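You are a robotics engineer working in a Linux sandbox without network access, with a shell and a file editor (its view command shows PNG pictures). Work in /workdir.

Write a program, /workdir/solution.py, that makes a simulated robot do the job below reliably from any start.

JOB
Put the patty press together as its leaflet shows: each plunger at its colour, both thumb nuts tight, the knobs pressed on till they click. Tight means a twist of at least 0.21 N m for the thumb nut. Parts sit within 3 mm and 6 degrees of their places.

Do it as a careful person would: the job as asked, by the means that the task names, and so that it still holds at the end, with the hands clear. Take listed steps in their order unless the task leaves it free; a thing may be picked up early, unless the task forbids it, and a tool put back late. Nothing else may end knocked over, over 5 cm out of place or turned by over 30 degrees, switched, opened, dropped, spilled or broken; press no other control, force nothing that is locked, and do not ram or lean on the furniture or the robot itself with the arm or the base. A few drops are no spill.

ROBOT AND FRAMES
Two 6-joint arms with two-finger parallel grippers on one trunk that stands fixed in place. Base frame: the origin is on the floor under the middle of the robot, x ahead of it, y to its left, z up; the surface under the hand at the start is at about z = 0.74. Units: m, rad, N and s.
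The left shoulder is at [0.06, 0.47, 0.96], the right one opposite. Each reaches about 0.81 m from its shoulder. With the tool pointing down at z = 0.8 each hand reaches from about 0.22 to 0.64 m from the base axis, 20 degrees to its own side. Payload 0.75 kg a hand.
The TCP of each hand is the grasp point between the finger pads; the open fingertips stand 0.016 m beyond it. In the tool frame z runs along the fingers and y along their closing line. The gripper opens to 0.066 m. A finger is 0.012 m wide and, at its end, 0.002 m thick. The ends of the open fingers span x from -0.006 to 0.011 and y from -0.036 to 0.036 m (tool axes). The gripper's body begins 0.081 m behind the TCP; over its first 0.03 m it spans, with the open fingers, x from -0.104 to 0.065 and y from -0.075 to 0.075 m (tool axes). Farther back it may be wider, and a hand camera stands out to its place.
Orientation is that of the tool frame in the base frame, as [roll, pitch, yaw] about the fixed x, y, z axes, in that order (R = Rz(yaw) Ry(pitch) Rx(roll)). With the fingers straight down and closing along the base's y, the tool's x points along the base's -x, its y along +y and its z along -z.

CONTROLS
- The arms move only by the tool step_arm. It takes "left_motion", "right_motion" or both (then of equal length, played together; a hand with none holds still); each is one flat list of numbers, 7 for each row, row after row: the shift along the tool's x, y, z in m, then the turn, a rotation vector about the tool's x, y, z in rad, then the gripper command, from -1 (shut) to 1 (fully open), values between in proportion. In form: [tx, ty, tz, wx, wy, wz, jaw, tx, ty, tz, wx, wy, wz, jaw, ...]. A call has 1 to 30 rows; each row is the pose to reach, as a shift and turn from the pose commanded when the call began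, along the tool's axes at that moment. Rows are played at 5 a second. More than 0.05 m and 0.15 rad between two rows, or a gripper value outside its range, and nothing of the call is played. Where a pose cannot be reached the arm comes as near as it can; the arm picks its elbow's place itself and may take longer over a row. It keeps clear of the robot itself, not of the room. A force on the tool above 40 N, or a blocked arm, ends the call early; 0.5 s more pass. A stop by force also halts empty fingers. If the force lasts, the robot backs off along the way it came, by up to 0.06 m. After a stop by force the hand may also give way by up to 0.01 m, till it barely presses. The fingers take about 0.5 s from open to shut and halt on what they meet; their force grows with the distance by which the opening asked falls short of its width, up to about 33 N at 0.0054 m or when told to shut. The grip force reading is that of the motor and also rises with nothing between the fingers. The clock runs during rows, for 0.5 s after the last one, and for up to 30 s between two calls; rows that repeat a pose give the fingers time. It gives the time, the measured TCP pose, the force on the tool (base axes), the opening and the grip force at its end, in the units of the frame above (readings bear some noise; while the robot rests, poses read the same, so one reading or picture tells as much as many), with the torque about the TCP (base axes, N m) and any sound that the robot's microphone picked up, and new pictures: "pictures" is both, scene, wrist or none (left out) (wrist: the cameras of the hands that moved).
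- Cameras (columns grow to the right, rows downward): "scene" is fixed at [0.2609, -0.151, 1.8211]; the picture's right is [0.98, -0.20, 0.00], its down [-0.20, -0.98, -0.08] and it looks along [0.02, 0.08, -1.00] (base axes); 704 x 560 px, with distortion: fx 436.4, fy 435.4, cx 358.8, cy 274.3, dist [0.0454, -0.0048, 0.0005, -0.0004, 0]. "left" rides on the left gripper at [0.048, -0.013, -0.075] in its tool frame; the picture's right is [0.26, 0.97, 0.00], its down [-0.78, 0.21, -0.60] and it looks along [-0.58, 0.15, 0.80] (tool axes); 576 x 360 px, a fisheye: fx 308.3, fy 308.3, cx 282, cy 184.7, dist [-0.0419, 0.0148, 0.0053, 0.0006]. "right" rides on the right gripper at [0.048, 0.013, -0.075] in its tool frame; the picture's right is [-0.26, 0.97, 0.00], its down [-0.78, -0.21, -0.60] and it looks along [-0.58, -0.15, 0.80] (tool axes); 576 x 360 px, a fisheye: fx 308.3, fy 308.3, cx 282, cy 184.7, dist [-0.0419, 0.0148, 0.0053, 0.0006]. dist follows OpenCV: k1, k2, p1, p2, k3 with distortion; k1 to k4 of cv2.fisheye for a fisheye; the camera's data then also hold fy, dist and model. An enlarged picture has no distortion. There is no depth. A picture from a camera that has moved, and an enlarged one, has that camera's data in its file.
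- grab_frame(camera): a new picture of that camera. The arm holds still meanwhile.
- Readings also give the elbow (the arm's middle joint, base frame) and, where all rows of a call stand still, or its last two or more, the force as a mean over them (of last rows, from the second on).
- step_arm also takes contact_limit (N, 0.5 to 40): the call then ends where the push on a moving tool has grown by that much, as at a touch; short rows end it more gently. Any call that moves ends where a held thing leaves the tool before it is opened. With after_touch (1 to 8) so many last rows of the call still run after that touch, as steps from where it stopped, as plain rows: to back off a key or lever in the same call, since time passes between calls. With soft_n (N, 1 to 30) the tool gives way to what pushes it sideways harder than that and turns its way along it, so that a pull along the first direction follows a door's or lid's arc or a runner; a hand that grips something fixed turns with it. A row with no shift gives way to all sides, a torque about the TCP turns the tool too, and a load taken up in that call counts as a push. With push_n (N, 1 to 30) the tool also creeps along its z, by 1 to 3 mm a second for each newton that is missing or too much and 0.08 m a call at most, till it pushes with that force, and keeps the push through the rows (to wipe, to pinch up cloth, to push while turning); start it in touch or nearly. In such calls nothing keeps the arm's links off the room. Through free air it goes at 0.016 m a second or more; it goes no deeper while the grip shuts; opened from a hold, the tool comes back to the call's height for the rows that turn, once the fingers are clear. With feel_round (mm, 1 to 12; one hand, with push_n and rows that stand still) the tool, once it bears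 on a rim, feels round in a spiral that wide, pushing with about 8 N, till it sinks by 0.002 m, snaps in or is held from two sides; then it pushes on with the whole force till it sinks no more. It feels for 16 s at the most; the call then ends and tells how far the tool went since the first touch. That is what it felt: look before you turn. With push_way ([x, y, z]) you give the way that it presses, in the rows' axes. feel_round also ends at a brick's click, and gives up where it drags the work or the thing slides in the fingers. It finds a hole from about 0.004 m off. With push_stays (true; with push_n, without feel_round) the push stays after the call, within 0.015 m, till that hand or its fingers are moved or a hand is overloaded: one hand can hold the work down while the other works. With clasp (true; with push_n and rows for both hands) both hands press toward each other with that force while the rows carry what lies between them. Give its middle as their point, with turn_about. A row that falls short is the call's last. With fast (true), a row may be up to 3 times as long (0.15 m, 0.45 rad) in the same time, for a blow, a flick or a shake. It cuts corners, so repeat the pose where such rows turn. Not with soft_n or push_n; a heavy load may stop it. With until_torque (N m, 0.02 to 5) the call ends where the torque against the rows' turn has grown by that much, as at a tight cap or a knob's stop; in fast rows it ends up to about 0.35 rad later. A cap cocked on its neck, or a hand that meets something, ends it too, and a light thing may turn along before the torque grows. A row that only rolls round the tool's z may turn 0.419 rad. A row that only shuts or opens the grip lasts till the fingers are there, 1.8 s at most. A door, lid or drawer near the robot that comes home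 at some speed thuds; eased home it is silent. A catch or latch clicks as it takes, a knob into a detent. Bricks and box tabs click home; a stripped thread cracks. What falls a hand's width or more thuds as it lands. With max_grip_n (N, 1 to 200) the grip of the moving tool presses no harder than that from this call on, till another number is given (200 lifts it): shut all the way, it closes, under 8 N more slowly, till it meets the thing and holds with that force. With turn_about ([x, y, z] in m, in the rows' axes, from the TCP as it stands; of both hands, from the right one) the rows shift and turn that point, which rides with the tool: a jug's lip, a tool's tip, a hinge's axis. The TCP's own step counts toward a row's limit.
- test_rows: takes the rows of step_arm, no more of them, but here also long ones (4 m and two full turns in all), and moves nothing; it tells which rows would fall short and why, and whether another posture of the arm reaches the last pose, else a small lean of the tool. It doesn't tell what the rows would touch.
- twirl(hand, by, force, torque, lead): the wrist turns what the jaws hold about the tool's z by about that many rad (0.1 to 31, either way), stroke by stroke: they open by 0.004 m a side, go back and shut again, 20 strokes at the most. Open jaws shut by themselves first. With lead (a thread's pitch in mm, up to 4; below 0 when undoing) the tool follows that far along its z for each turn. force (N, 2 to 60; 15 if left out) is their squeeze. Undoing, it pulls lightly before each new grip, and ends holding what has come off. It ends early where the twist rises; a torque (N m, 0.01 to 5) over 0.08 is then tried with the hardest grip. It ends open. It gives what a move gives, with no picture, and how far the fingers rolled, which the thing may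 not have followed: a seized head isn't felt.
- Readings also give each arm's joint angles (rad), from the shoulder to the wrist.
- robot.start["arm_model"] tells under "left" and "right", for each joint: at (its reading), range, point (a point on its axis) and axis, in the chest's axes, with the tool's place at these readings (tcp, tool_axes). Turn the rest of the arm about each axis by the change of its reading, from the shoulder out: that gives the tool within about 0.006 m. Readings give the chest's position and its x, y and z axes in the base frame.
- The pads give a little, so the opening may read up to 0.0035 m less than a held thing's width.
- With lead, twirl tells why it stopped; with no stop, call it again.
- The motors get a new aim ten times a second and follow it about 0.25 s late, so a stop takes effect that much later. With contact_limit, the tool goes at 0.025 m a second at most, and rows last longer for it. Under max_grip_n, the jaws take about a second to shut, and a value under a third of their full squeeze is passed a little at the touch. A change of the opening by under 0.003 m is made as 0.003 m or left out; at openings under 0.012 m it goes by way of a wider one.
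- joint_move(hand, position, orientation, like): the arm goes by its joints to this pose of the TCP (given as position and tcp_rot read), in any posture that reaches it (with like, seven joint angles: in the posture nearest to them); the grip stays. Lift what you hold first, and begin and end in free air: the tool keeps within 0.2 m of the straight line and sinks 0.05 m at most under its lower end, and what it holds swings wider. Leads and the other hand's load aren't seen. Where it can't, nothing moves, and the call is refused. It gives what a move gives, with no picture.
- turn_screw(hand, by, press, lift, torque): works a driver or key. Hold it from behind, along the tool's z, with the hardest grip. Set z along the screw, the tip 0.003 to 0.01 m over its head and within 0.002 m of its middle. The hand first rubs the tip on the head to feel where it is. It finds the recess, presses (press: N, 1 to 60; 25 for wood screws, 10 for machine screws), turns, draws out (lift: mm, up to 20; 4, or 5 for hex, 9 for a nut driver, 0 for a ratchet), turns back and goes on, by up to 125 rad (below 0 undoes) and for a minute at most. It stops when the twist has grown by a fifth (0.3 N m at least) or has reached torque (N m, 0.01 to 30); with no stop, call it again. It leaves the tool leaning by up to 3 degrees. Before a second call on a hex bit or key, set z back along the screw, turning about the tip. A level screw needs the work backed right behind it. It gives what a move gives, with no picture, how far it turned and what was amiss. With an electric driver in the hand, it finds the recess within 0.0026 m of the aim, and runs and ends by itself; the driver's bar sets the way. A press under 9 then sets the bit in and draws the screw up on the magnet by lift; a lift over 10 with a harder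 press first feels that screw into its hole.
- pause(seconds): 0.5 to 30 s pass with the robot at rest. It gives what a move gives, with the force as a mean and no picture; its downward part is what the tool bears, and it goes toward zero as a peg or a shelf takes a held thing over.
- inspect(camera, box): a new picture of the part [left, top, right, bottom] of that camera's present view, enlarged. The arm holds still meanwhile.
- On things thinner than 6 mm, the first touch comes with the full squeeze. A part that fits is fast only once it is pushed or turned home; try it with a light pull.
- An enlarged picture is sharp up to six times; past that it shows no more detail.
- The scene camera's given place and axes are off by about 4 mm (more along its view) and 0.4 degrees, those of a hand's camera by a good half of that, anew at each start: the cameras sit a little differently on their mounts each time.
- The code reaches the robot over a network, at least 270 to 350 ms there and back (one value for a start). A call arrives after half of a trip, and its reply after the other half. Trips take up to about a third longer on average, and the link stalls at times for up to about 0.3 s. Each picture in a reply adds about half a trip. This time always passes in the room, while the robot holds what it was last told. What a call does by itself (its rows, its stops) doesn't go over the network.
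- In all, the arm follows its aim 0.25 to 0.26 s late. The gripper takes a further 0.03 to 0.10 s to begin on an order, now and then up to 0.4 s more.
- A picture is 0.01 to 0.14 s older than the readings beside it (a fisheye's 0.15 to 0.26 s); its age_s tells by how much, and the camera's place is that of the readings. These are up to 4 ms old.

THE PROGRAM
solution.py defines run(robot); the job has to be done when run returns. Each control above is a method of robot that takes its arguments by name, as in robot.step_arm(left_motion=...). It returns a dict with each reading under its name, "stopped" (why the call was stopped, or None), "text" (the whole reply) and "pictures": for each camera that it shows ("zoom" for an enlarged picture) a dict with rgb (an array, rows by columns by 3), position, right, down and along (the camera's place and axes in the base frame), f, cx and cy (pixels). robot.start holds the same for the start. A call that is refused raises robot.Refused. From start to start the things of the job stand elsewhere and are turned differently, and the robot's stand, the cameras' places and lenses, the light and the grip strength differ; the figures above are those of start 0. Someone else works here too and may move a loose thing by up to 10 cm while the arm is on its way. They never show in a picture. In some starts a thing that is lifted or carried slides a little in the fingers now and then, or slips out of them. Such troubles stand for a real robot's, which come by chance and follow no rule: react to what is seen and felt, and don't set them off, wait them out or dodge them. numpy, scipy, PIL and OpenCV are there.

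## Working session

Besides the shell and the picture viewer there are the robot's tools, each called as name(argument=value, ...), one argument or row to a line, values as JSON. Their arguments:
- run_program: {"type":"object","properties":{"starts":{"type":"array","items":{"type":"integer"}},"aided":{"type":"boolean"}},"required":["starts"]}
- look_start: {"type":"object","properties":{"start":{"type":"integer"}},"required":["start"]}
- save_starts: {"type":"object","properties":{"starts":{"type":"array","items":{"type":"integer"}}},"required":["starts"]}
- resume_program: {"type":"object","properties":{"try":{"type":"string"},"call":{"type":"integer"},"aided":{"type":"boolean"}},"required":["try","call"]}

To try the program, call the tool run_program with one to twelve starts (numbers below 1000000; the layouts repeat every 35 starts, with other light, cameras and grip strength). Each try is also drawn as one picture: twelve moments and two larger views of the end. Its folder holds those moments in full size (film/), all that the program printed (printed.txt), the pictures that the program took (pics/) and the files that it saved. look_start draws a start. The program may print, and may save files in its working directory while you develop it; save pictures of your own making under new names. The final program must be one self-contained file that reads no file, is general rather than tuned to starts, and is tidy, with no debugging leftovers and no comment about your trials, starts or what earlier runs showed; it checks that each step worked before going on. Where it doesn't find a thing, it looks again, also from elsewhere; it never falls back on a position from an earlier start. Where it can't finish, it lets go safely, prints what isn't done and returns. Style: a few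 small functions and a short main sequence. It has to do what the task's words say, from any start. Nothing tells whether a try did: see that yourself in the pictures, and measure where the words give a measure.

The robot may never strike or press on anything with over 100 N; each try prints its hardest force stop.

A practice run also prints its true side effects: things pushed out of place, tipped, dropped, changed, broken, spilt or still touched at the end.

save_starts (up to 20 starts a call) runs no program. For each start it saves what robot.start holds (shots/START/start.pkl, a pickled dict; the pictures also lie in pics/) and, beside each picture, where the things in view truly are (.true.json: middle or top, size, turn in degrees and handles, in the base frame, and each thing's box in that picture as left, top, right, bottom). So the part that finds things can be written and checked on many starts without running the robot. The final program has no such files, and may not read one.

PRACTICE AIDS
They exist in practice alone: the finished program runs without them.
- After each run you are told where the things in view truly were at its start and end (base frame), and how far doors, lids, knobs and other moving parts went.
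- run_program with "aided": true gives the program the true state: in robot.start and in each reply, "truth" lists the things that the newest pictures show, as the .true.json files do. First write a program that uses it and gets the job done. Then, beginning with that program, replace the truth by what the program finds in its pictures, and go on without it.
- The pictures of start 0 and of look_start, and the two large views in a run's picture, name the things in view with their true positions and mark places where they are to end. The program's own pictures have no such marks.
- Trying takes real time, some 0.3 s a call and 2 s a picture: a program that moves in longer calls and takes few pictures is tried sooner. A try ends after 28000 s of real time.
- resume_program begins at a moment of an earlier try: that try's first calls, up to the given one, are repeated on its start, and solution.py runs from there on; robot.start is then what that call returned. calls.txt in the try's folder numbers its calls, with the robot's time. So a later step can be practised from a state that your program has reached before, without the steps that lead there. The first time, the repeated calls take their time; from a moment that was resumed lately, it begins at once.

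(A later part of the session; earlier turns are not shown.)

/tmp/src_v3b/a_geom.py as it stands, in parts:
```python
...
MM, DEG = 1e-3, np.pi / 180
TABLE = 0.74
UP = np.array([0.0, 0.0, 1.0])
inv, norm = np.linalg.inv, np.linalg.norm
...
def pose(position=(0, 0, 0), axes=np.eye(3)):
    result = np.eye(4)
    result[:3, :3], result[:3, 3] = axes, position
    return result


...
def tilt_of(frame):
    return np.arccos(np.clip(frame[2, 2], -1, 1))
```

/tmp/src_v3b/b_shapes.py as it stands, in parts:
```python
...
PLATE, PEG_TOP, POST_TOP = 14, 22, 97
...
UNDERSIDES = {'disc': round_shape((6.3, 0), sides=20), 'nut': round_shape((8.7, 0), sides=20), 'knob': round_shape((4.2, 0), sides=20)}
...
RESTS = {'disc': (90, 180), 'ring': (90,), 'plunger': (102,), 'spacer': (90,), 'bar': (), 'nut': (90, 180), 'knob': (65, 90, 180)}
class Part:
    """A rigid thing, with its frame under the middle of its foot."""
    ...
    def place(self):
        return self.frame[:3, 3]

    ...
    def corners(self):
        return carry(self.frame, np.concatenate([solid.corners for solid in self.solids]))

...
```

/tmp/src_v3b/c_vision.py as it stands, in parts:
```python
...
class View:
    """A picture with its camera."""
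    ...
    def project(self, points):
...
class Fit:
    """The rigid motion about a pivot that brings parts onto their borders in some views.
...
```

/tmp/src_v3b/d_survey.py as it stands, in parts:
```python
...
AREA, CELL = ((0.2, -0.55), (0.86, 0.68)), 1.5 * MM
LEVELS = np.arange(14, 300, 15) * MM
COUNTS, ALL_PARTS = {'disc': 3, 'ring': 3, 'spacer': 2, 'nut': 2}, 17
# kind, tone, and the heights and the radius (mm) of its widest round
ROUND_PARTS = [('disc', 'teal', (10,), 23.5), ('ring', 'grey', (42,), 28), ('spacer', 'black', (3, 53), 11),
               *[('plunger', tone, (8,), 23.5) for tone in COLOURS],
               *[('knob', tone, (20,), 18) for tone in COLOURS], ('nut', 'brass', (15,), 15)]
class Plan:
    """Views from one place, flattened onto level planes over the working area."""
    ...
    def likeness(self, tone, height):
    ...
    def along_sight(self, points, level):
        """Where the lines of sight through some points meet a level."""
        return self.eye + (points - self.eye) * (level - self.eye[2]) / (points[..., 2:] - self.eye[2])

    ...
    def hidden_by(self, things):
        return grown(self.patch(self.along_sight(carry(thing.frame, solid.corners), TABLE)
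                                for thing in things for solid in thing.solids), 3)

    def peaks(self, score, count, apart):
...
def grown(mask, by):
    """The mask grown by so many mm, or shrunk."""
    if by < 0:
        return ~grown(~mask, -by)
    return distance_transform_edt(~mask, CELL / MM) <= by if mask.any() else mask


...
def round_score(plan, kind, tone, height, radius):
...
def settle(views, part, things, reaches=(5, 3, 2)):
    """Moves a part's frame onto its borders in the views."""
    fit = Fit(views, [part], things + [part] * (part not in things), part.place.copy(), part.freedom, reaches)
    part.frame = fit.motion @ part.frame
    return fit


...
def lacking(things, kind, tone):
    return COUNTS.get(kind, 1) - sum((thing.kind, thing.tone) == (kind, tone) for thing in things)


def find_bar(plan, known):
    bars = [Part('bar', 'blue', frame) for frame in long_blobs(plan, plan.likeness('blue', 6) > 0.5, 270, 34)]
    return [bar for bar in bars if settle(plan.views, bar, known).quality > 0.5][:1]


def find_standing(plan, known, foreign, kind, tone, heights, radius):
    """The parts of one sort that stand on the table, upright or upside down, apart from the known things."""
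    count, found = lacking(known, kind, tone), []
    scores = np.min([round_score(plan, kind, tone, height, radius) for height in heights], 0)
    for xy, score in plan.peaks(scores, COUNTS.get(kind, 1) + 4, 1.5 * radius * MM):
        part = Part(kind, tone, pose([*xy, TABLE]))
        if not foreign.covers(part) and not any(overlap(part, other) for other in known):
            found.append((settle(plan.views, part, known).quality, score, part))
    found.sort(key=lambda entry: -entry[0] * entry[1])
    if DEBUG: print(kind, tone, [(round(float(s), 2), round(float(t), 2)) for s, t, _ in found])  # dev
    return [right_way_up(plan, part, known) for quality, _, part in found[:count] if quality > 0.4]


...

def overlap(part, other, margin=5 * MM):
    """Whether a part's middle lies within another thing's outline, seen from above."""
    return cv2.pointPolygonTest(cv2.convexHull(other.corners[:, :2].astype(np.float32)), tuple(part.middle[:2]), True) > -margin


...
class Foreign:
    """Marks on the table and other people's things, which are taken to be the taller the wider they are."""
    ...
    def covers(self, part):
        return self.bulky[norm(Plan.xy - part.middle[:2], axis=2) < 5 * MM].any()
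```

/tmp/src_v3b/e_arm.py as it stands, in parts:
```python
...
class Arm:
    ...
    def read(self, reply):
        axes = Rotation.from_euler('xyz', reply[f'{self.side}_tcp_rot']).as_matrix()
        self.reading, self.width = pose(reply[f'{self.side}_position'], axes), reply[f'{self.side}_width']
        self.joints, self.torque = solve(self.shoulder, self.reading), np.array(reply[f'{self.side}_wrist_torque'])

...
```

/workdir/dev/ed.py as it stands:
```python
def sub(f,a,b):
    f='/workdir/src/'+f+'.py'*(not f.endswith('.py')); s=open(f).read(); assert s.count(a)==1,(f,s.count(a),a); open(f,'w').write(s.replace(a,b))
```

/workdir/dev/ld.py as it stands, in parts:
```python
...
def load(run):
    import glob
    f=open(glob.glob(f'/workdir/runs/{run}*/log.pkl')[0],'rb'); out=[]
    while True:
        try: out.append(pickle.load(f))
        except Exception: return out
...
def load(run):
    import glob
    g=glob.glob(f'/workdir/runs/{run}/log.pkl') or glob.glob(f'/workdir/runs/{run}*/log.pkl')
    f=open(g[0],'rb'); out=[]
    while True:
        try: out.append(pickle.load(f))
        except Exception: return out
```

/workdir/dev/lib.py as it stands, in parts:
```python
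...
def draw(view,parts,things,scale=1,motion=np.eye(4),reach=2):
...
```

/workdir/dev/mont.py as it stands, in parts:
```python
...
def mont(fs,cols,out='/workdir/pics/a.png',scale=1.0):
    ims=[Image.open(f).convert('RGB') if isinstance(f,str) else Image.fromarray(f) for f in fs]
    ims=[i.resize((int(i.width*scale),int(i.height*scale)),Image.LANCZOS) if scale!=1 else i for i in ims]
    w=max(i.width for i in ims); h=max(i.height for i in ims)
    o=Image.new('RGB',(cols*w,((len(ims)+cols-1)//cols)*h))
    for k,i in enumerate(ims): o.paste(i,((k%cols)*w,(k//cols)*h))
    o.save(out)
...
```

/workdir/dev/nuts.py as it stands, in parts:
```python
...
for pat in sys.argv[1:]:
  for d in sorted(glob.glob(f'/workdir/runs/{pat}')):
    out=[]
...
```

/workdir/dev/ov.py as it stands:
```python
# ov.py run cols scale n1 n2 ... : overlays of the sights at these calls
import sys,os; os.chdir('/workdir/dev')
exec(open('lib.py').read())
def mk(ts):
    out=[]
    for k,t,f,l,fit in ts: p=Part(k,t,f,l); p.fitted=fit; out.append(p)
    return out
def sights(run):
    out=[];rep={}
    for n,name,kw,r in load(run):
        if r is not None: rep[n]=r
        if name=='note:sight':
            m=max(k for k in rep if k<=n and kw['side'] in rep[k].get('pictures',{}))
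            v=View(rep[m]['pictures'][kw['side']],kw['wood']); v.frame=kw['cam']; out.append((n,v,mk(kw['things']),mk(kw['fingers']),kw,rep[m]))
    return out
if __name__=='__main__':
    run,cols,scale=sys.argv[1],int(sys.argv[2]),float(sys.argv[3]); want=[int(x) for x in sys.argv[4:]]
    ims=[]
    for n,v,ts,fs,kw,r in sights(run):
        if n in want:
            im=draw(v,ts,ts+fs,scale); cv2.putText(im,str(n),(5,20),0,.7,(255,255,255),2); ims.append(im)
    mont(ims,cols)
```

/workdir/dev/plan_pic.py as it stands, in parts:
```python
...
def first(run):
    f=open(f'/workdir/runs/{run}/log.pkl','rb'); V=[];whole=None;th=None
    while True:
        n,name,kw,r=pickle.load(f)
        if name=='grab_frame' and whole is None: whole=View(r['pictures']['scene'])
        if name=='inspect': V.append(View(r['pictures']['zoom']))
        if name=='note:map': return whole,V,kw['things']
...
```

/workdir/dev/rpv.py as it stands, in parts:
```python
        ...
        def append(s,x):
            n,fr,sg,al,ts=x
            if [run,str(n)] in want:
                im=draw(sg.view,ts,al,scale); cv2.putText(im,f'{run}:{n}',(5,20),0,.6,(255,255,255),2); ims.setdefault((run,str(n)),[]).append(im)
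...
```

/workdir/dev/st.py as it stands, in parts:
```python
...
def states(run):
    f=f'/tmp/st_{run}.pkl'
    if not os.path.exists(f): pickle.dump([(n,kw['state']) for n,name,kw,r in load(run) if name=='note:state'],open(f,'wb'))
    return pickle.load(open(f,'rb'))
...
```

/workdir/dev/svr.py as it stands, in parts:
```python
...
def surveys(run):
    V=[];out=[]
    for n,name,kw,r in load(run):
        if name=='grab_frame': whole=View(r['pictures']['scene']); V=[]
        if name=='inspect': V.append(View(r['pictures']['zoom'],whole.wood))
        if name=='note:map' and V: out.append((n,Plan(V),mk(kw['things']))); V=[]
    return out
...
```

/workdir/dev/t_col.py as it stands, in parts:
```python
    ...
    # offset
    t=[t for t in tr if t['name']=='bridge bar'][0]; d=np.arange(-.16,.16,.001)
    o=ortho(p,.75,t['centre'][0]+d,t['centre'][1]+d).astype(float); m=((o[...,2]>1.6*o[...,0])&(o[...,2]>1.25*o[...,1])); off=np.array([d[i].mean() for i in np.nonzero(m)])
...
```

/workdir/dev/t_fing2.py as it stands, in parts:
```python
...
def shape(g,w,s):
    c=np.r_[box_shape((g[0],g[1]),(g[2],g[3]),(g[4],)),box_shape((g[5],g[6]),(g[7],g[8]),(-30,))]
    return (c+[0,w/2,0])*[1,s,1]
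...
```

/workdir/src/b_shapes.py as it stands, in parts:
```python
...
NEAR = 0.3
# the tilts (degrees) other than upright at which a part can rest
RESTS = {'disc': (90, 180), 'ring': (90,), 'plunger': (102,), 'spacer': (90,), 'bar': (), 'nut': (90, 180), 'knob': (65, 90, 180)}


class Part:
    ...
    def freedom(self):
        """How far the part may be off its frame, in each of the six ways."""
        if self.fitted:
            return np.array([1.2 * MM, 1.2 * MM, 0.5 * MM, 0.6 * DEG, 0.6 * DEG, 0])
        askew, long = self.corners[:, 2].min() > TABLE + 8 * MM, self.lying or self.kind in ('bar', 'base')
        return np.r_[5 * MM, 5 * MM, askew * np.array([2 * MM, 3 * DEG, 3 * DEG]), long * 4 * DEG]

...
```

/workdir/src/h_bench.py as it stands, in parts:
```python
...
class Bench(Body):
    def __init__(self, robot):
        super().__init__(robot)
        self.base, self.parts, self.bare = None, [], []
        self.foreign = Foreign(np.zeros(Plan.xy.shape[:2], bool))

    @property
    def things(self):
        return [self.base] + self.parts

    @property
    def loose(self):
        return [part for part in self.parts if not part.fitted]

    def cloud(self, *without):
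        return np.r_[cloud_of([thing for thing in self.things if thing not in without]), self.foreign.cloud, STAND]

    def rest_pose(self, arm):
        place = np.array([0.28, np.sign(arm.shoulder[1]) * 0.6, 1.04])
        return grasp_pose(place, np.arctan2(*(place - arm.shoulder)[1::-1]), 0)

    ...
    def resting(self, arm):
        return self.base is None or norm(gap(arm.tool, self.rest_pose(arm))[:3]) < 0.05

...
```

```bash
cd /workdir/dev && cat svr.py; cat mont.py; cat t_right.py; sed -n '/^597 DROP/,/^629 MISSED/p' ../runs/025_start17/log.txt | cut -c1-200
```

```text
# surveys(run): [(n, plan, things after)] of a run
exec(open('ov.py').read().split("if __name__")[0])
def surveys(run):
    V=[];out=[]
    for n,name,kw,r in load(run):
        if name=='grab_frame': whole=View(r['pictures']['scene']); V=[]
        if name=='inspect': V.append(View(r['pictures']['zoom'],whole.wood))
        if name=='note:map' and V: out.append((n,Plan(V),mk(kw['things']))); V=[]
    return out
def plan_img(plan,h=0):
    plan.likeness('wood',h); return np.clip(plan.levels[h]*150,0,255).astype(np.uint8)
import sys,glob
from PIL import Image
def mont(fs,cols,out='/workdir/pics/a.png',scale=1.0):
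    ims=[Image.open(f).convert('RGB') if isinstance(f,str) else Image.fromarray(f) for f in fs]
    ims=[i.resize((int(i.width*scale),int(i.height*scale)),Image.LANCZOS) if scale!=1 else i for i in ims]
    w=max(i.width for i in ims); h=max(i.height for i in ims)
    o=Image.new('RGB',(cols*w,((len(ims)+cols-1)//cols)*h))
    for k,i in enumerate(ims): o.paste(i,((k%cols)*w,(k//cols)*h))
    o.save(out)
if __name__=='__main__':
    mont(sys.argv[3:],int(sys.argv[1]),scale=float(sys.argv[2]))
exec(open('t_plan.py').read().split("if __name__")[0])
def advance(b,kind):
    for k in SEATS:
        if k==kind: break
        for part,seat in pairings(b,k): vacate(b,part); part.frame,part.fitted=seat,True
def drop(seed):
    rng=np.random.default_rng(seed); k=int(rng.integers(20)); b=bench_of(k)
    kind=['disc','ring','plunger','spacer','nut','knob'][seed%6]; advance(b,kind)
    part,seat=pairings(b,kind)[rng.integers(2)]; vacate(b,part); cloud=b.cloud(part); p0=part.place
    tilt=rng.choice(RESTS[kind])
    while True:
        spot=p0+(seat[:3,3]-p0)*rng.uniform(0,.6)+rng.normal(0,.05,3); spot[2]=TABLE
        t=part.resting(tilt,rng.uniform(0,6.3),spot)
        if spot[0]>.26 and spot[1]>b.base.place[1]-.38 and clearance([t],cloud)>.002 and not overlap(t,b.base) and not b.foreign.covers(t): break
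    part.frame=t.frame; return k,b,kind,part,tilt
if __name__=='__main__':
  for seed in map(int,sys.argv[1:]):
    k,b,kind,part,tilt=drop(seed); t=time.time(); out=[]
    head=f"{seed} map{k} {kind} {tilt} at {part.middle[:2].round(2)} axis {part.frame[:2,2].round(1)} base {b.base.place[:2].round(2)}"
    try:
        while len(out)<9 and not part.fitted and (leg:=next_leg(b,kind)): out.append(('' if leg.part is part else '~')+do(b,leg)+(f'>{tilt_of(part.frame)/DEG:.0f}' if leg.part is part else ''))
    except Failed as e: out.append('FAILED')
    print(head,f'{time.time()-t:.0f}s',' '.join(out),flush=True)
597 DROP spacer 5 13 [609.41 147.49 98.63]
599 MISSED dev drop
601 route 40.00 1
612 survey kept 16
612 survey 17 [0.47 -0.02 0.74] []
612 TRUETILT [('spacer tube', [0.666, 0.185, 0.751], 90), ('white plug', [0.451, -0.594, 0.747], 90)]
612 plan spacer 2.66 [[left 28.00 28.00 [0.82 0.26] [1.59 0.38]]] 
612 route 40.00 1
614 mount [0.68 0.52] [2.42 -3.00 -2.70]
614 locate left 0.29 84 [0.43 -0.31 0.31 0.00 -0.05 -0.03] [0.78 0.53 0.63 0.21 0.24 0.21]
614 locate left 0.33 63 [-3.40 16.07 -12.95 7.92 7.96 7.98] [1.01 0.58 0.80 0.23 0.26 0.25]
614 refit spacer 0.26 [-0.65 0.20 0.00 0.00 0.00 0.00]
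614 MISSED the spacer is not where it was
616 route 40.00 1
627 survey kept 16
627 survey 17 [0.47 -0.02 0.74] []
627 TRUETILT [('spacer tube', [0.666, 0.185, 0.751], 90)]
627 plan spacer 3.00 [[left 28.00 28.00 [0.82 -0.29] [1.59 0.38]]] 
627 route 40.00 1
629 mount [0.67 0.56] [2.76 -2.62 -2.86]
629 locate left 0.29 84 [0.57 -2.93 1.33 -0.18 -0.15 -0.07] [1.15 0.52 0.97 0.30 0.28 0.31]
629 locate left 0.08 38 [-5.94 22.16 -10.06 8.19 7.96 8.14] [2.46 1.14 2.07 0.38 0.39 0.42]
629 refit spacer 0.24 [-0.82 2.37 0.00 0.00 0.00 0.00]
629 MISSED the spacer is not where it was
```

```bash
cd /workdir && grep -B4 -A5 "MISSED stopped" runs/025_start18/log.txt | cut -c1-180; grep -B3 -A12 "MISSED the nut is not" runs/025_start18/log.txt | cut -c1-180; sed -n '/^56 TRUETILT/,/^75 /p' runs/025_start17/log.txt | cut -c1-160
```

```text
52 locate left 0.92 398 [1.22 -1.36 -1.10 -0.26 -0.04 -0.15] [0.18 0.27 0.26 0.11 0.11 0.07]
53 grip disc 0.83 [114] [-0.03 0.14 0.01 -0.07 -0.02 0.02]
53 locate left 0.93 361 [0.05 0.02 -0.12 -0.12 0.00 0.02] [0.13 0.22 0.18 0.09 0.09 0.06]
57 TEXT [stopped in row 5 (left hand): the held thing left the tool; the commanded pose is now the measured one]
57 MISSED stopped in row 5 (left hand): the held thing left the tool; the commanded pose is now the measured one
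59 route 35.43 1
71 survey kept 17
71 survey 17 [0.48 0.13 0.74] [[disc 0.81 [479.16 62.32 754.64]]]
71 plan disc 0.10 [[left 7.51 8.00 [0.95 0.43] [0.98 0.43]]] 
71 route 29.04 1
--
836 descent [[-1.09 -2.89 2.02]]
841 align 4 [[-2.38 -1.67 0.30 -3.04 1.81 -5.01]] [0.71]
842 closed [28.50]
843 TEXT [stopped in row 6 (left hand): the held thing left the tool; the commanded pose is now the measured one]
843 MISSED stopped in row 6 (left hand): the held thing left the tool; the commanded pose is now the measured one
845 route 22.19 2
857 survey kept 16
857 survey 17 [0.48 0.13 0.74] []
857 plan nut 3.65 [[left 20.00 20.00 [1.91 -0.70] [1.85 0.04]]] 
857 route 22.77 2
815 mount [0.66 0.63] [-1.04 0.61 -1.53]
815 locate left 0.64 312 [-0.17 4.75 -0.01 0.39 0.13 -0.20] [0.60 0.88 0.72 0.13 0.19 0.21]
815 refit nut 0.00 [0.00 0.00 0.00 0.00 0.00 0.00]
815 MISSED the nut is not where it was
817 route 40.00 1
827 survey kept 16
827 survey 17 [0.48 0.13 0.74] []
827 plan nut 3.64 [[left 16.00 16.00 [1.87 0.05] [1.79 0.04]]] 
827 route 24.90 3
829 mount [0.54 0.60] [-1.15 0.40 -1.20]
829 locate left 0.82 733 [-0.40 2.72 -0.44 0.28 0.18 -0.05] [0.16 0.17 0.20 0.07 0.11 0.09]
829 refit nut 1.00 [-0.12 0.14 0.00 0.00 0.00 0.00]
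830 mount [0.55 0.63] [-1.16 0.61 -1.14]
830 locate left 0.86 650 [0.24 0.27 0.18 -0.11 -0.05 0.09] [0.15 0.14 0.18 0.06 0.11 0.08]
830 refit nut 1.00 [0.01 0.06 0.00 0.00 0.00 0.00]
835 align 4 [[-3.90 -0.87 -0.66 2.28 6.34 -5.07]] [-0.03]
56 TRUETILT [('ejector disc', [0.54, -0.059, 0.754], 19)]
56 plan disc 2.20 [[right 20.00 20.00 [0.82 -2.32] [1.09 -1.53]]] 
56 route 20.77 3
58 mount [0.63 0.69] [0.22 1.86 0.80]
58 locate right 0.71 359 [2.39 0.59 1.08 -0.11 0.05 0.61] [0.25 0.28 0.39 0.18 0.18 0.13]
58 refit disc 0.48 [-0.17 -0.25 0.00 0.00 0.00 0.00]
59 mount [0.62 0.67] [0.67 1.30 0.55]
59 locate right 0.68 268 [-0.86 -1.47 -0.96 -0.38 0.18 0.08] [0.17 0.17 0.34 0.16 0.18 0.11]
59 refit disc 0.47 [-0.14 -0.08 0.00 0.00 0.00 0.00]
61 align 1 [[0.71 0.19 -1.95 1.19 -4.28 3.10]] [-2.08]
62 descent [[2.39 1.55 2.38]]
64 align 1 [[0.98 -0.12 1.92 -2.58 -3.24 0.56]] [-0.61]
65 closed [44.80]
66 route 23.15 6
67 grip disc 0.58 [124] [-2.19 0.72 6.86 3.13 3.79 -0.06]
67 locate right 0.82 323 [-0.05 -0.85 0.47 0.28 -0.25 -0.26] [0.25 0.42 0.30 0.19 0.18 0.12]
68 grip disc 0.82 [125] [-0.63 1.01 0.70 6.41 8.68 -0.11]
68 locate right 0.72 231 [-0.52 -0.95 -0.05 -0.06 0.00 -0.20] [0.17 0.31 0.24 0.20 0.17 0.13]
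71 align 2 [[0.15 0.56 -0.03 0.27 -0.83 2.57]] [0.57]
72 lower 5.00 [[-0.27 -0.71 6.87]]
73 lower -1.50 [[0.68 0.18 7.02]]
74 wiggle 7.02 [[-0.89 -1.52 6.73]]
75 lower 3.73 [[0.52 -0.10 6.89]]
```

```bash
cd /workdir/dev && cat > sv2.py <<'E'
# sv2.py run:call:x:y ... : crops of the survey views round a spot, with the map's edges
exec(open('svr.py').read())
ims=[]
for a in sys.argv[1:]:
    run,n,x,y=a.split(':'); p=np.array([float(x),float(y),.76])
    m,plan,ts=min(surveys(run),key=lambda s:abs(s[0]-int(n)))
    v=max(plan.views,key=lambda v:np.minimum(v.project(p),v.size-v.project(p)).min())
    im=draw(v,ts,ts,1); c=v.project(p).astype(int); im=np.pad(im,((170,170),(170,170),(0,0)))
    ims.append(im[c[1]:c[1]+340,c[0]:c[0]+340].copy())
mont(ims,3,scale=1.2)
E
python sv2.py 025_start14:239:.6:-.02 025_start15:256:.34:-.04 025_start17:612:.666:.185 025_start19:263:.39:-.19 025_start17:41:.54:-.06 025_start15:361:.47:.14
```

```text
(no output)
```

View /workdir/pics/a.png

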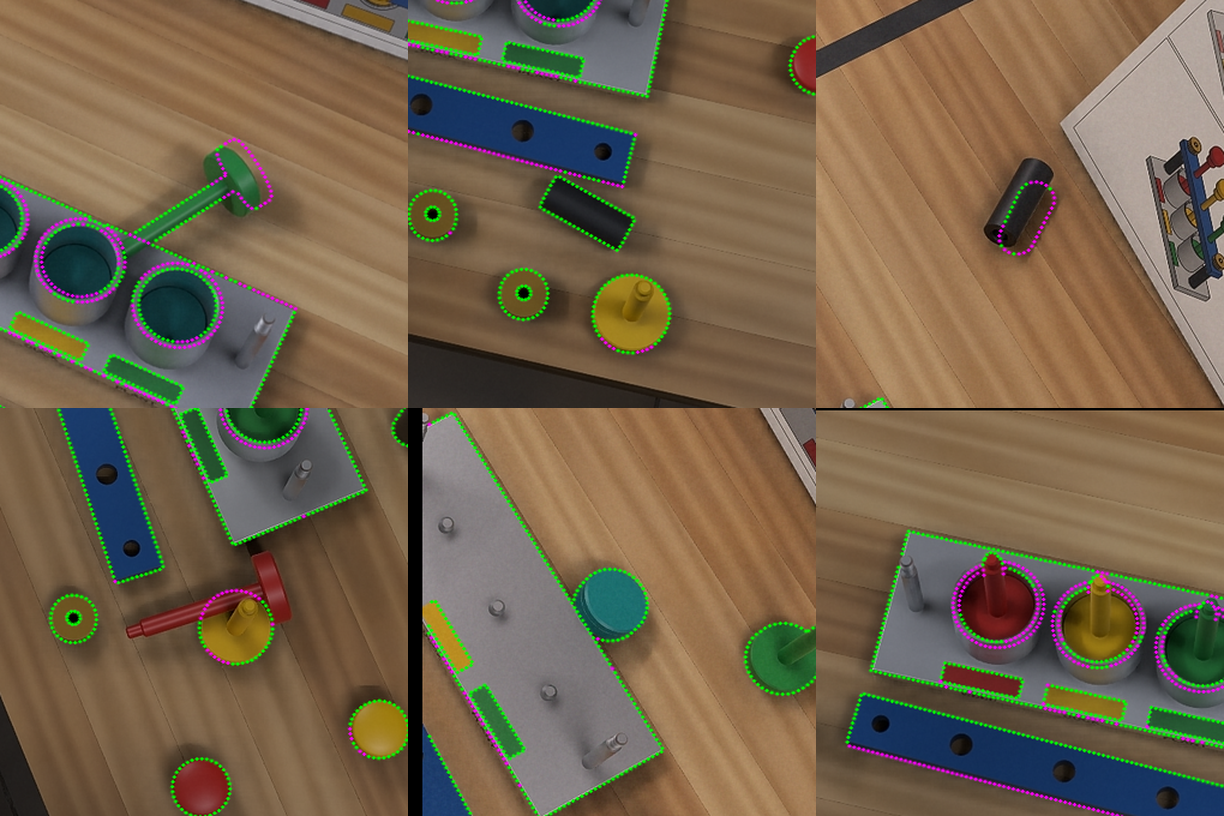

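```bash
cd /workdir/dev && cat > mk_surv.py <<'E'
# collects surveys with truth: first of each run and all with a tilted loose part
exec(open('ov.py').read().split("if __name__")[0])
import pickle
KIND={'ejector disc':'disc','mould ring':'ring','bridge bar':'bar','spacer tube':'spacer','thumb nut':'nut'}
def kind_of(n): return KIND.get(n) or ('knob' if 'plunger knob' in n else 'plunger' if n.endswith(' plunger') else None)
out=[]
for pat in sys.argv[1:]:
  for d in sorted(glob.glob(f'/workdir/runs/{pat}')):
    run=os.path.basename(d); V=[];T=[];first=True;seen=[];cells=None
    for n,name,kw,r in load(run):
        if name=='grab_frame': whole=r['pictures']['scene']; V=[];T=[]
        if name=='inspect' and kw['camera']=='scene':
            V.append(r['pictures']['zoom'])
            for t in r.get('truth') or []:
                if kind_of(t['name']) and not any(t['name']==u['name'] and norm(np.subtract(t['centre'],u['centre']))<.006 for u in T): T.append(t)
        if name=='note:state' and kw['state'] and 'foreign' in kw['state']: cells=kw['state']['foreign']
        if name=='note:map' and V:
            odd=[(t['name'],tuple(np.round(t['centre'],2))) for t in T if t['tilt']>8 and not (t['tilt']>172 and kind_of(t['name']) in('ring','spacer'))]
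            if first or any(o not in seen for o in odd):
                out.append(dict(run=run,n=n,wood=View(whole).wood,V=V,things=kw['things'],truth=[dict(t,kind=kind_of(t['name'])) for t in T],cells=cells)); print(run,n,len(T),odd)
            seen+=odd; first=False; V=[]
pickle.dump(out,open('/tmp/surv.pkl','wb'))
E
python mk_surv.py '020_*' '022_*' '023_*' '024_*' '025_*' | cut -c1-170; ls -la /tmp/surv.pkl; python - <<'E'
import pickle
print(pickle.load(open('/tmp/surv.pkl','rb'))[-1]['truth'][0])
E
```

```text
020_start13 11 16 []
020_start13 65 16 [('ejector disc', (np.float64(0.38), np.float64(0.35), np.float64(0.76)))]
020_start13 113 16 [('ejector disc', (np.float64(0.33), np.float64(0.36), np.float64(0.75)))]
020_start13 150 16 [('ejector disc', (np.float64(0.33), np.float64(0.36), np.float64(0.75))), ('mould ring', (np.float64(0.4), np.float64(0.29), np.float64(0.77)))]
020_start6 11 16 []
020_start6 71 16 [('ejector disc', (np.float64(0.26), np.float64(0.51), np.float64(0.76)))]
020_start6 247 16 [('ejector disc', (np.float64(0.28), np.float64(0.32), np.float64(0.75)))]
020_start6 279 16 [('ejector disc', (np.float64(0.28), np.float64(0.32), np.float64(0.75))), ('mould ring', (np.float64(0.29), np.float64(-0.04), np.float64(0.77)))]
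022_start1 11 16 []
022_start11 11 16 []
022_start3 11 16 []
022_start4 11 16 []
022_start8 11 16 []
022_start9 11 16 []
023_start10 11 16 []
023_start10 48 16 [('ejector disc', (np.float64(0.28), np.float64(0.07), np.float64(0.76)))]
023_start13 11 16 []
023_start13 51 16 [('ejector disc', (np.float64(0.48), np.float64(0.27), np.float64(0.76)))]
023_start13 108 16 [('mould ring', (np.float64(0.52), np.float64(0.39), np.float64(0.77)))]
023_start13 145 16 [('mould ring', (np.float64(0.52), np.float64(0.39), np.float64(0.77))), ('yellow plunger', (np.float64(0.38), np.float64(0.33), np.float64(0.75)))]
023_start13 173 16 [('mould ring', (np.float64(0.52), np.float64(0.39), np.float64(0.77))), ('yellow plunger', (np.float64(0.38), np.float64(0.33), np.float64(0.75))), ('
023_start13 200 16 [('mould ring', (np.float64(0.52), np.float64(0.39), np.float64(0.77))), ('yellow plunger', (np.float64(0.38), np.float64(0.33), np.float64(0.75))), ('
023_start13 261 16 [('mould ring', (np.float64(0.52), np.float64(0.39), np.float64(0.77))), ('yellow plunger', (np.float64(0.38), np.float64(0.33), np.float64(0.75))), ('
023_start6 11 16 []
023_start6 51 16 [('ejector disc', (np.float64(0.29), np.float64(0.0), np.float64(0.76)))]
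024_start0 11 16 []
024_start10 11 16 []
024_start12 11 16 []
024_start13 11 16 []
024_start2 11 16 []
024_start5 11 16 []
024_start6 11 16 []
024_start7 11 16 []
025_start14 11 16 []
025_start14 239 16 [('green plunger', (np.float64(0.59), np.float64(-0.02), np.float64(0.76)))]
025_start15 11 16 []
025_start15 256 16 [('spacer tube', (np.float64(0.34), np.float64(-0.04), np.float64(0.75)))]
025_start16 11 16 []
025_start17 11 16 []
025_start17 41 16 [('ejector disc', (np.float64(0.54), np.float64(-0.06), np.float64(0.75)))]
025_start17 458 16 [('red plunger', (np.float64(0.4), np.float64(-0.28), np.float64(0.76)))]
025_start17 497 16 [('red plunger', (np.float64(0.52), np.float64(-0.26), np.float64(0.76)))]
025_start17 612 14 [('spacer tube', (np.float64(0.67), np.float64(0.18), np.float64(0.75)))]
025_start18 11 16 []
025_start18 284 16 [('red plunger', (np.float64(0.44), np.float64(-0.14), np.float64(0.76)))]
025_start19 11 16 []
025_start19 250 16 [('red plunger', (np.float64(0.39), np.float64(-0.19), np.float64(0.76)))]
-rw-r--r-- 1 agent agent 448520664 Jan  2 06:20 /tmp/surv.pkl
{'name': 'ejector disc', 'centre': [0.471, -0.025, 0.761], 'size': [0.047, 0.047, 0.015], 'yaw': -93.0, 'tilt': 0, 'foot_top_z': [0.754, 0.769], 'kind': 'disc'}
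```

```bash
cd /workdir/dev && cp -r ../src /tmp/src_v3c && python - <<'E'
from ed import sub
s=open('/workdir/src/d_survey.py').read()
a=s.index('def find_standing'); b=s.index('def overlap')
new='''def find_standing(plan, known, foreign, kind, tone, heights, radius, least=SURE):
    """The parts of one sort that stand on the table, upright or upside down, apart from the known things."""
    count, found = lacking(known, kind, tone), []
    scores = np.min([round_score(plan, kind, tone, height, radius) for height in heights], 0)
    for xy, score in plan.peaks(scores, COUNTS.get(kind, 1) + 4, 1.5 * radius * MM):
        part = Part(kind, tone, pose([*xy, TABLE]))
        if not foreign.covers(part) and not any(overlap(part, other) for other in known):
            found.append((settle(plan.views, part, known).quality, score, part))
    found.sort(key=lambda entry: -entry[0] * entry[1])
    if DEBUG: print(kind, tone, [(round(float(s), 2), round(float(t), 2)) for s, t, _ in found])  # dev
    return [right_way_up(plan, part, known) for quality, _, part in found[:count] if quality > least]


def right_way_up(plan, part, known):
    """The part as it stands, or upside down if that explains the views better."""
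    if part.kind not in UNDERSIDES:
        return part
    return max(part, part.resting(180, 0, part.place), key=lambda guess: settle(plan.views, guess, known).merit)


def find_fallen(plan, known, foreign, kind, tone, *sizes):
    """The parts of one sort that may lie, lean or rest on the base, as the best ways to explain the patches of their tone."""
    def worth(guess):
        fit = settle(plan.views, guess, known, (12, 8, 5, 3, 2))
        if DEBUG and fit.quality > .45: print('   ', kind, round(fit.merit), round(fit.quality, 2), round(tilt_of(guess.frame) / DEG), guess.middle.round(3))  # dev
        return (fit.quality - 0.4 - 0.1 * guess.lying - 0.15 * guess.askew) * fit.seen.sum()
    guesses, found = find_standing(plan, known, foreign, kind, tone, *sizes, least=0.4), []
    patches = (plan.likeness(tone, 0) > 0.5) & ~foreign.cells & ~plan.hidden_by(known[tone != 'grey':])
    patches = grown(grown(grown(grown(patches, 3), -6), 14), -11)
    for contour in cv2.findContours(patches.astype(np.uint8), cv2.RETR_EXTERNAL, cv2.CHAIN_APPROX_NONE)[0]:
        middle, radius = cv2.minEnclosingCircle(contour)
        if 10 * MM < radius * CELL < 65 * MM:
            guesses += rests_at(plan, Part(kind, tone, pose()), np.r_[plan.xy[0, 0] + CELL * np.array(middle[::-1]), TABLE], known[0])
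    for score, guess in sorted(((worth(guess), guess) for guess in guesses), key=lambda pair: -pair[0]):
        if score > 0 and not foreign.covers(guess) and not any(overlap(guess, other) for other in found):
            found.append(guess)
    return found[:lacking(known, kind, tone)]


def rests_at(plan, part, spot, base):
    """All the ways in which a part may rest, on the table or on the base, so that it is seen against a spot."""
    for tilt, floor in product((0, *RESTS[part.kind], *PROPPED[part.kind]), (TABLE, TABLE + PLATE * MM)):
        for yaw in np.arange(0, 360, 360 if tilt % 180 == 0 else 15 if 45 < tilt < 135 else 45) * DEG:
            middle = part.resting(tilt, yaw, floor * UP).middle
            guess = part.resting(tilt, yaw, np.r_[plan.along_sight(spot, middle[2])[:2], floor])
            if overlap(guess, base, 0) == (floor > TABLE):
                yield guess


def find_parts(plan, known, foreign):
    """The parts that are not yet among the known things, of which the base is the first."""
    things = known + (find_bar(plan, known) if lacking(known, 'bar', 'blue') else [])
    for find, sort in product((find_standing, find_fallen), ROUND_PARTS):
        things += find(plan, things, foreign, *sort) if lacking(things, *sort[:2]) else []
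    return things[len(known):]


'''
open('/workdir/src/d_survey.py','w').write(s[:a]+new+s[b:])
sub('d_survey',"COUNTS, ALL_PARTS = {'disc': 3, 'ring': 3, 'spacer': 2, 'nut': 2}, 17\n","COUNTS, ALL_PARTS = {'disc': 3, 'ring': 3, 'spacer': 2, 'nut': 2}, 17\n# the share of its border that a part has to show for no other way of resting to be tried\nSURE = 0.8\n")
sub('b_shapes',"""# the tilts (degrees) other than upright at which a part can rest
""","""# the tilts (degrees) other than upright at which a part can rest, and about which it can lean on something
""")
sub('b_shapes',"""'knob': (65, 90, 180)}
""","""'knob': (65, 90, 180)}
PROPPED = {'disc': (18, 162), 'ring': (15,), 'plunger': (15, 93, 110), 'spacer': (76,), 'nut': (22, 158), 'knob': (22, 160)}
""")
sub('b_shapes',"""    @property
    def freedom(self):""","""    @property
    def askew(self):
        rests = np.array((0, *RESTS.get(self.kind, ()))) * DEG
        return self.corners[:, 2].min() > TABLE + 8 * MM or abs(rests - tilt_of(self.frame)).min() > 0.1 * DEG

    @property
    def freedom(self):""")
sub('b_shapes',"""        askew, long = self.corners[:, 2].min() > TABLE + 8 * MM, self.lying or self.kind in ('bar', 'base')
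        return np.r_[5 * MM, 5 * MM, askew * np.array([2 * MM, 3 * DEG, 3 * DEG]), long * 4 * DEG]""","""        long = self.lying or self.kind in ('bar', 'base')
        return np.r_[5 * MM, 5 * MM, self.askew * np.array([1.5 * MM, 4 * DEG, 4 * DEG]), long * 4 * DEG]""")
E
cat > t_surv2.py <<'E'
# find_parts on the logged surveys (/tmp/surv.pkl) against the truth
exec(open('ov.py').read().split("if __name__")[0])
import pickle,time
S=pickle.load(open(os.environ.get('SURV','/tmp/surv.pkl'),'rb'))
def case(s):
    plan=Plan([View(p,s['wood']) for p in s['V']]); ts=mk(s['things']); known=[ts[0]]+[t for t in ts[1:] if t.fitted]
    sh=Plan.xy.shape[:2]; fo=Foreign(np.zeros(sh,bool) if s['cells'] is None else np.unpackbits(s['cells'])[:sh[0]*sh[1]].reshape(sh)>0)
    return plan,known,fo
def check(s,verbose=False):
    plan,known,fo=case(s); t0=time.time(); P=find_parts(plan,known,fo); dt=time.time()-t0
    T=[t for t in s['truth'] if not any(k.kind==t['kind'] and norm(k.middle-t['centre'])<.025 for k in known)]
    if not T: return
    pairs=[(min(P,key=lambda p:norm(p.middle-t['centre'])+(p.kind!=t['kind'])),t) for t in T]
    d=np.array([p.middle-t['centre'] for p,t in pairs]); off=np.median(d,0)*(1,1,0); out=[]
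    for (p,t),e in zip(pairs,d):
        a,b=tilt_of(p.frame)/DEG,t['tilt']
        if p.kind in('ring','spacer'): a,b=min(a,180-a),min(b,180-b)
        bad=norm(e-off)>.007 or abs(a-b)>6 or p.kind!=t['kind']
        q=Fit(plan.views,[p],known+P,p.place.copy(),[0]*6,(2,)).quality
        if bad or b>3 or q<.8: out.append(f"{'BAD ' if bad else ''}{t['kind']} {b:.0f}>{a:.0f} e{norm(e-off)*1e3:.0f} q{q:.2f}")
    print(s['run'],s['n'],len(known)-1+len(P),f'{dt:.0f}s','; '.join(out),flush=True)
if __name__=='__main__':
    if ':' in sys.argv[1]:
        DEBUG=True; r,n=sys.argv[1].split(':'); check([s for s in S if s['run']==r and s['n']==int(n)][0])
    else:
        for s in S[int(sys.argv[1])::2]: check(s)
E
export OMP_NUM_THREADS=1; (python t_surv2.py 0 > /tmp/s0.txt 2>&1 & python t_surv2.py 1 > /tmp/s1.txt 2>&1; wait); sort /tmp/s0.txt /tmp/s1.txt
```

```text
020_start13 11 17 14s ring 0>0 e1 q0.68; ring 0>0 e1 q0.78
020_start13 113 17 8s disc 180>180 e2 q0.88; ring 0>0 e1 q0.70; ring 0>0 e1 q0.77
020_start13 150 17 10s disc 180>180 e2 q0.90; ring 90>90 e1 q0.86; ring 0>0 e1 q0.78
020_start13 65 17 11s disc 90>90 e2 q0.96; ring 0>0 e1 q0.69; ring 0>0 e1 q0.78
020_start6 11 17 16s ring 0>0 e1 q0.79; ring 0>0 e1 q0.79
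020_start6 247 17 8s disc 180>180 e1 q0.97; ring 0>0 e1 q0.70; disc 0>0 e1 q0.53
020_start6 279 16 10s disc 180>180 e1 q0.98; BAD ring 90>0 e268 q0.87
020_start6 71 17 8s disc 90>90 e2 q1.00; ring 0>0 e1 q0.77
022_start1 11 17 29s ring 0>0 e0 q0.62; ring 0>0 e1 q0.70; ring 0>0 e2 q0.74; knob 0>0 e2 q0.80
022_start11 11 17 38s ring 0>0 e1 q0.71; bar 0>0 e2 q0.75; spacer 0>0 e4 q0.59
022_start3 11 17 12s ring 0>0 e2 q0.70
022_start4 11 17 29s ring 0>0 e1 q0.78; spacer 0>0 e1 q0.74
022_start8 11 17 14s ring 0>0 e2 q0.54; ring 0>0 e1 q0.70; bar 0>0 e1 q0.78
022_start9 11 17 18s ring 0>0 e1 q0.65; ring 0>0 e1 q0.77
023_start10 11 17 15s ring 0>0 e1 q0.79
023_start10 48 17 11s disc 90>90 e1 q0.99; ring 0>0 e1 q0.79
023_start13 108 16 6s BAD ring 90>0 e319 q0.78; ring 0>0 e1 q0.78
023_start13 11 17 14s ring 0>0 e1 q0.68; ring 0>0 e1 q0.78
023_start13 145 17 16s BAD ring 90>90 e290 q0.53; ring 0>0 e1 q0.79; plunger 102>102 e1 q0.95
023_start13 173 16 29s BAD ring 90>90 e133 q0.57; ring 0>0 e1 q0.76; plunger 102>102 e1 q0.95; BAD spacer 90>0 e362 q1.00
023_start13 200 16 30s BAD ring 90>90 e251 q0.58; ring 0>0 e1 q0.77; plunger 102>102 e1 q0.95; BAD spacer 90>0 e437 q0.99
023_start13 261 17 20s BAD ring 90>90 e294 q0.51; ring 0>0 e1 q0.76; plunger 102>102 e1 q0.96; nut 90>90 e1 q0.66
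023_start13 51 17 11s disc 90>90 e1 q0.96; ring 0>0 e1 q0.69; ring 0>0 e1 q0.76
023_start6 11 17 15s ring 0>0 e1 q0.77; ring 0>0 e1 q0.80
023_start6 51 17 6s disc 90>90 e1 q0.85
024_start0 11 17 13s ring 0>0 e1 q0.76; ring 0>0 e1 q0.74
024_start10 11 17 16s ring 0>0 e1 q0.80; ring 0>0 e1 q0.80; ring 0>0 e1 q0.79
024_start12 11 17 11s ring 0>0 e2 q0.61; bar 0>0 e0 q0.66
024_start13 11 17 14s ring 0>0 e1 q0.68; ring 0>0 e1 q0.78
024_start2 11 17 16s ring 0>0 e1 q0.78; bar 0>0 e0 q0.58
024_start5 11 17 63s plunger 0>0 e2 q0.79; ring 0>0 e1 q0.76; spacer 0>0 e6 q0.56
024_start6 11 17 15s ring 0>0 e1 q0.77; ring 0>0 e1 q0.79
024_start7 11 17 14s BAD ring 0>90 e128 q0.72
025_start14 11 17 13s ring 0>0 e1 q0.72; bar 0>0 e1 q0.64
025_start14 239 17 12s BAD plunger 92>102 e9 q0.75; bar 0>0 e1 q0.65
025_start15 11 17 11s ring 0>0 e1 q0.73; bar 0>0 e0 q0.57
025_start15 256 17 11s bar 0>0 e0 q0.58; spacer 90>90 e1 q1.00
025_start16 11 17 15s ring 0>0 e0 q0.77; bar 0>0 e0 q0.56
025_start17 11 17 5s 
025_start17 41 17 5s BAD disc 19>0 e7 q0.97
025_start17 458 17 10s plunger 102>102 e1 q0.96
025_start17 497 17 11s plunger 102>102 e1 q0.96
025_start17 612 17 15s spacer 90>90 e1 q0.78
025_start18 11 17 10s ring 0>0 e1 q0.67; ring 0>0 e1 q0.80; bar 0>0 e0 q0.61
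025_start18 284 17 9s plunger 102>102 e1 q0.98; bar 0>0 e1 q0.61
025_start19 11 17 5s 
025_start19 250 17 18s plunger 96>102 e5 q0.86; BAD plunger 0>15 e12 q0.71
```

```bash
cd /workdir/dev && export OMP_NUM_THREADS=1; for c in 023_start13:108 024_start7:11 025_start14:239 025_start19:250 023_start13:173; do echo == $c; python t_surv2.py $c | grep "^   \|^02" | sort -k2,2nr | uniq | awk '{if(c[$1]++<7)print}' | cut -c1-150; done; grep -h "EXPECT\|FOUND" ../runs/023_start13/log.txt | cut -c1-150;  python sv2.py 023_start13:108:.52:.39 020_start6:279:.29:-.04 024_start5:11:.321:.223 024_start5:11:.652:.108 022_start11:11:.47:.2 024_start7:11:.64:.01
```

```text
== 023_start13:108
023_start13 108 16 6s BAD ring 90>0 e319 q0.78; ring 0>0 e1 q0.78
    ring 57 0.78 0 [0.301 0.16  0.761]
    ring 52 0.76 12 [0.299 0.156 0.768]
    ring 48 0.72 0 [0.301 0.16  0.761]
    ring 47 0.74 15 [0.302 0.155 0.767]
    ring 45 0.7 14 [0.305 0.162 0.767]
    ring 41 0.7 16 [0.306 0.159 0.767]
    ring 36 0.68 16 [0.305 0.157 0.767]
== 024_start7:11
    ring 76 0.69 90 [0.404 0.526 0.768]
    ring 71 0.66 90 [0.404 0.525 0.768]
    ring 60 0.65 90 [0.403 0.529 0.768]
    ring 33 0.57 90 [0.405 0.528 0.768]
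    ring 28 0.55 90 [0.405 0.527 0.768]
    ring 28 0.65 90 [0.401 0.607 0.768]
    ring 26 0.55 90 [0.403 0.526 0.768]
024_start7 11 17 13s BAD ring 0>90 e128 q0.72
== 025_start14:239
025_start14 239 17 12s BAD plunger 92>102 e9 q0.75; bar 0>0 e1 q0.65
    plunger 157 0.84 127 [ 0.589 -0.005  0.748]
    plunger 157 0.86 93 [ 0.583 -0.006  0.761]
    plunger 157 0.9 93 [ 0.583 -0.006  0.761]
    plunger 102 0.76 102 [ 0.587 -0.006  0.754]
    plunger 99 0.78 102 [ 0.587 -0.006  0.754]
    plunger 94 0.76 104 [ 0.581 -0.006  0.766]
    plunger 93 0.78 102 [ 0.587 -0.006  0.754]
== 025_start19:250
025_start19 250 17 17s plunger 96>102 e5 q0.86; BAD plunger 0>15 e12 q0.71
    plunger 165 0.84 98 [ 0.391 -0.187  0.757]
    plunger 154 0.81 97 [ 0.391 -0.187  0.757]
    plunger 151 0.82 100 [ 0.389 -0.188  0.769]
    plunger 148 0.82 97 [ 0.391 -0.187  0.757]
    plunger 145 0.79 98 [ 0.391 -0.187  0.757]
    plunger 145 0.8 101 [ 0.389 -0.188  0.769]
    plunger 140 0.81 100 [ 0.39  -0.188  0.77 ]
== 023_start13:173
    plunger 176 0.99 99 [0.385 0.316 0.755]
023_start13 173 16 28s BAD ring 90>90 e133 q0.57; ring 0>0 e1 q0.76; plunger 102>102 e1 q0.95; BAD spacer 90>0 e362 q1.00
    plunger 166 0.95 102 [0.385 0.316 0.754]
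    plunger 164 0.95 101 [0.383 0.314 0.769]
    plunger 162 0.91 100 [0.385 0.316 0.755]
    plunger 162 0.92 102 [0.385 0.316 0.754]
    plunger 162 0.92 99 [0.385 0.316 0.755]
    plunger 159 0.91 102 [0.385 0.316 0.754]
    ring 53 0.76 0 [0.301 0.16  0.761]
    ring 53 0.77 12 [0.298 0.157 0.768]
    ring 53 0.77 13 [0.304 0.163 0.768]
    ring 52 0.76 0 [0.301 0.16  0.761]
    ring 50 0.75 13 [0.301 0.156 0.768]
    ring 48 0.74 11 [0.301 0.164 0.768]
    ring 42 0.56 90 [0.505 0.252 0.768]
    spacer -2 0.48 74 [0.487 0.627 0.758]
51 EXPECT disc 90.00 [487.63 251.80 763.30] [0.01 1.00 -0.00] true [0.478, 0.269, 0.764] tilt 90 yaw 0.0
51    FOUND 90.00 [486.25 266.19 763.30] [-0.01 -1.00 0.00]
80 EXPECT disc 180.00 [452.00 367.99 755.00] [0.00 -0.00 -1.00] true [0.444, 0.379, 0.747] tilt 0 yaw -16.0
80    FOUND 0.00 [451.24 368.88 740.00] [0.00 0.00 1.00]
113 EXPECT ring 90.00 [534.93 403.90 767.80] [-0.52 -0.86 0.00] true [0.521, 0.393, 0.768] tilt 90 yaw 148.0
113    FOUND 0.00 [454.75 568.61 740.00] [0.00 0.00 1.00]
173 EXPECT spacer 90.00 [534.74 260.03 751.30] [-1.00 -0.00 -0.00] true [0.5, 0.265, 0.751] tilt 90 yaw 90.0
173    FOUND 90.00 [481.05 254.91 751.30] [1.00 0.00 0.00]
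200 EXPECT spacer 90.00 [299.09 241.79 751.30] [1.00 0.00 0.00] true [0.319, 0.252, 0.751] tilt 90 yaw 90.0
200    FOUND 90.00 [299.26 241.11 751.30] [1.00 0.00 0.00]
230 EXPECT spacer 0.00 [471.28 296.77 740.00] [-0.00 -0.00 1.00] true [0.465, 0.306, 0.767] tilt 180 yaw 127.0
230    FOUND 0.00 [472.66 295.59 740.00] [0.00 0.00 1.00]
261 EXPECT nut 90.00 [578.01 161.28 754.75] [0.00 1.00 0.00] true [0.569, 0.18, 0.755] tilt 90 yaw 179.0
261    FOUND 90.00 [577.79 162.82 754.75] [0.06 1.00 0.00]
```

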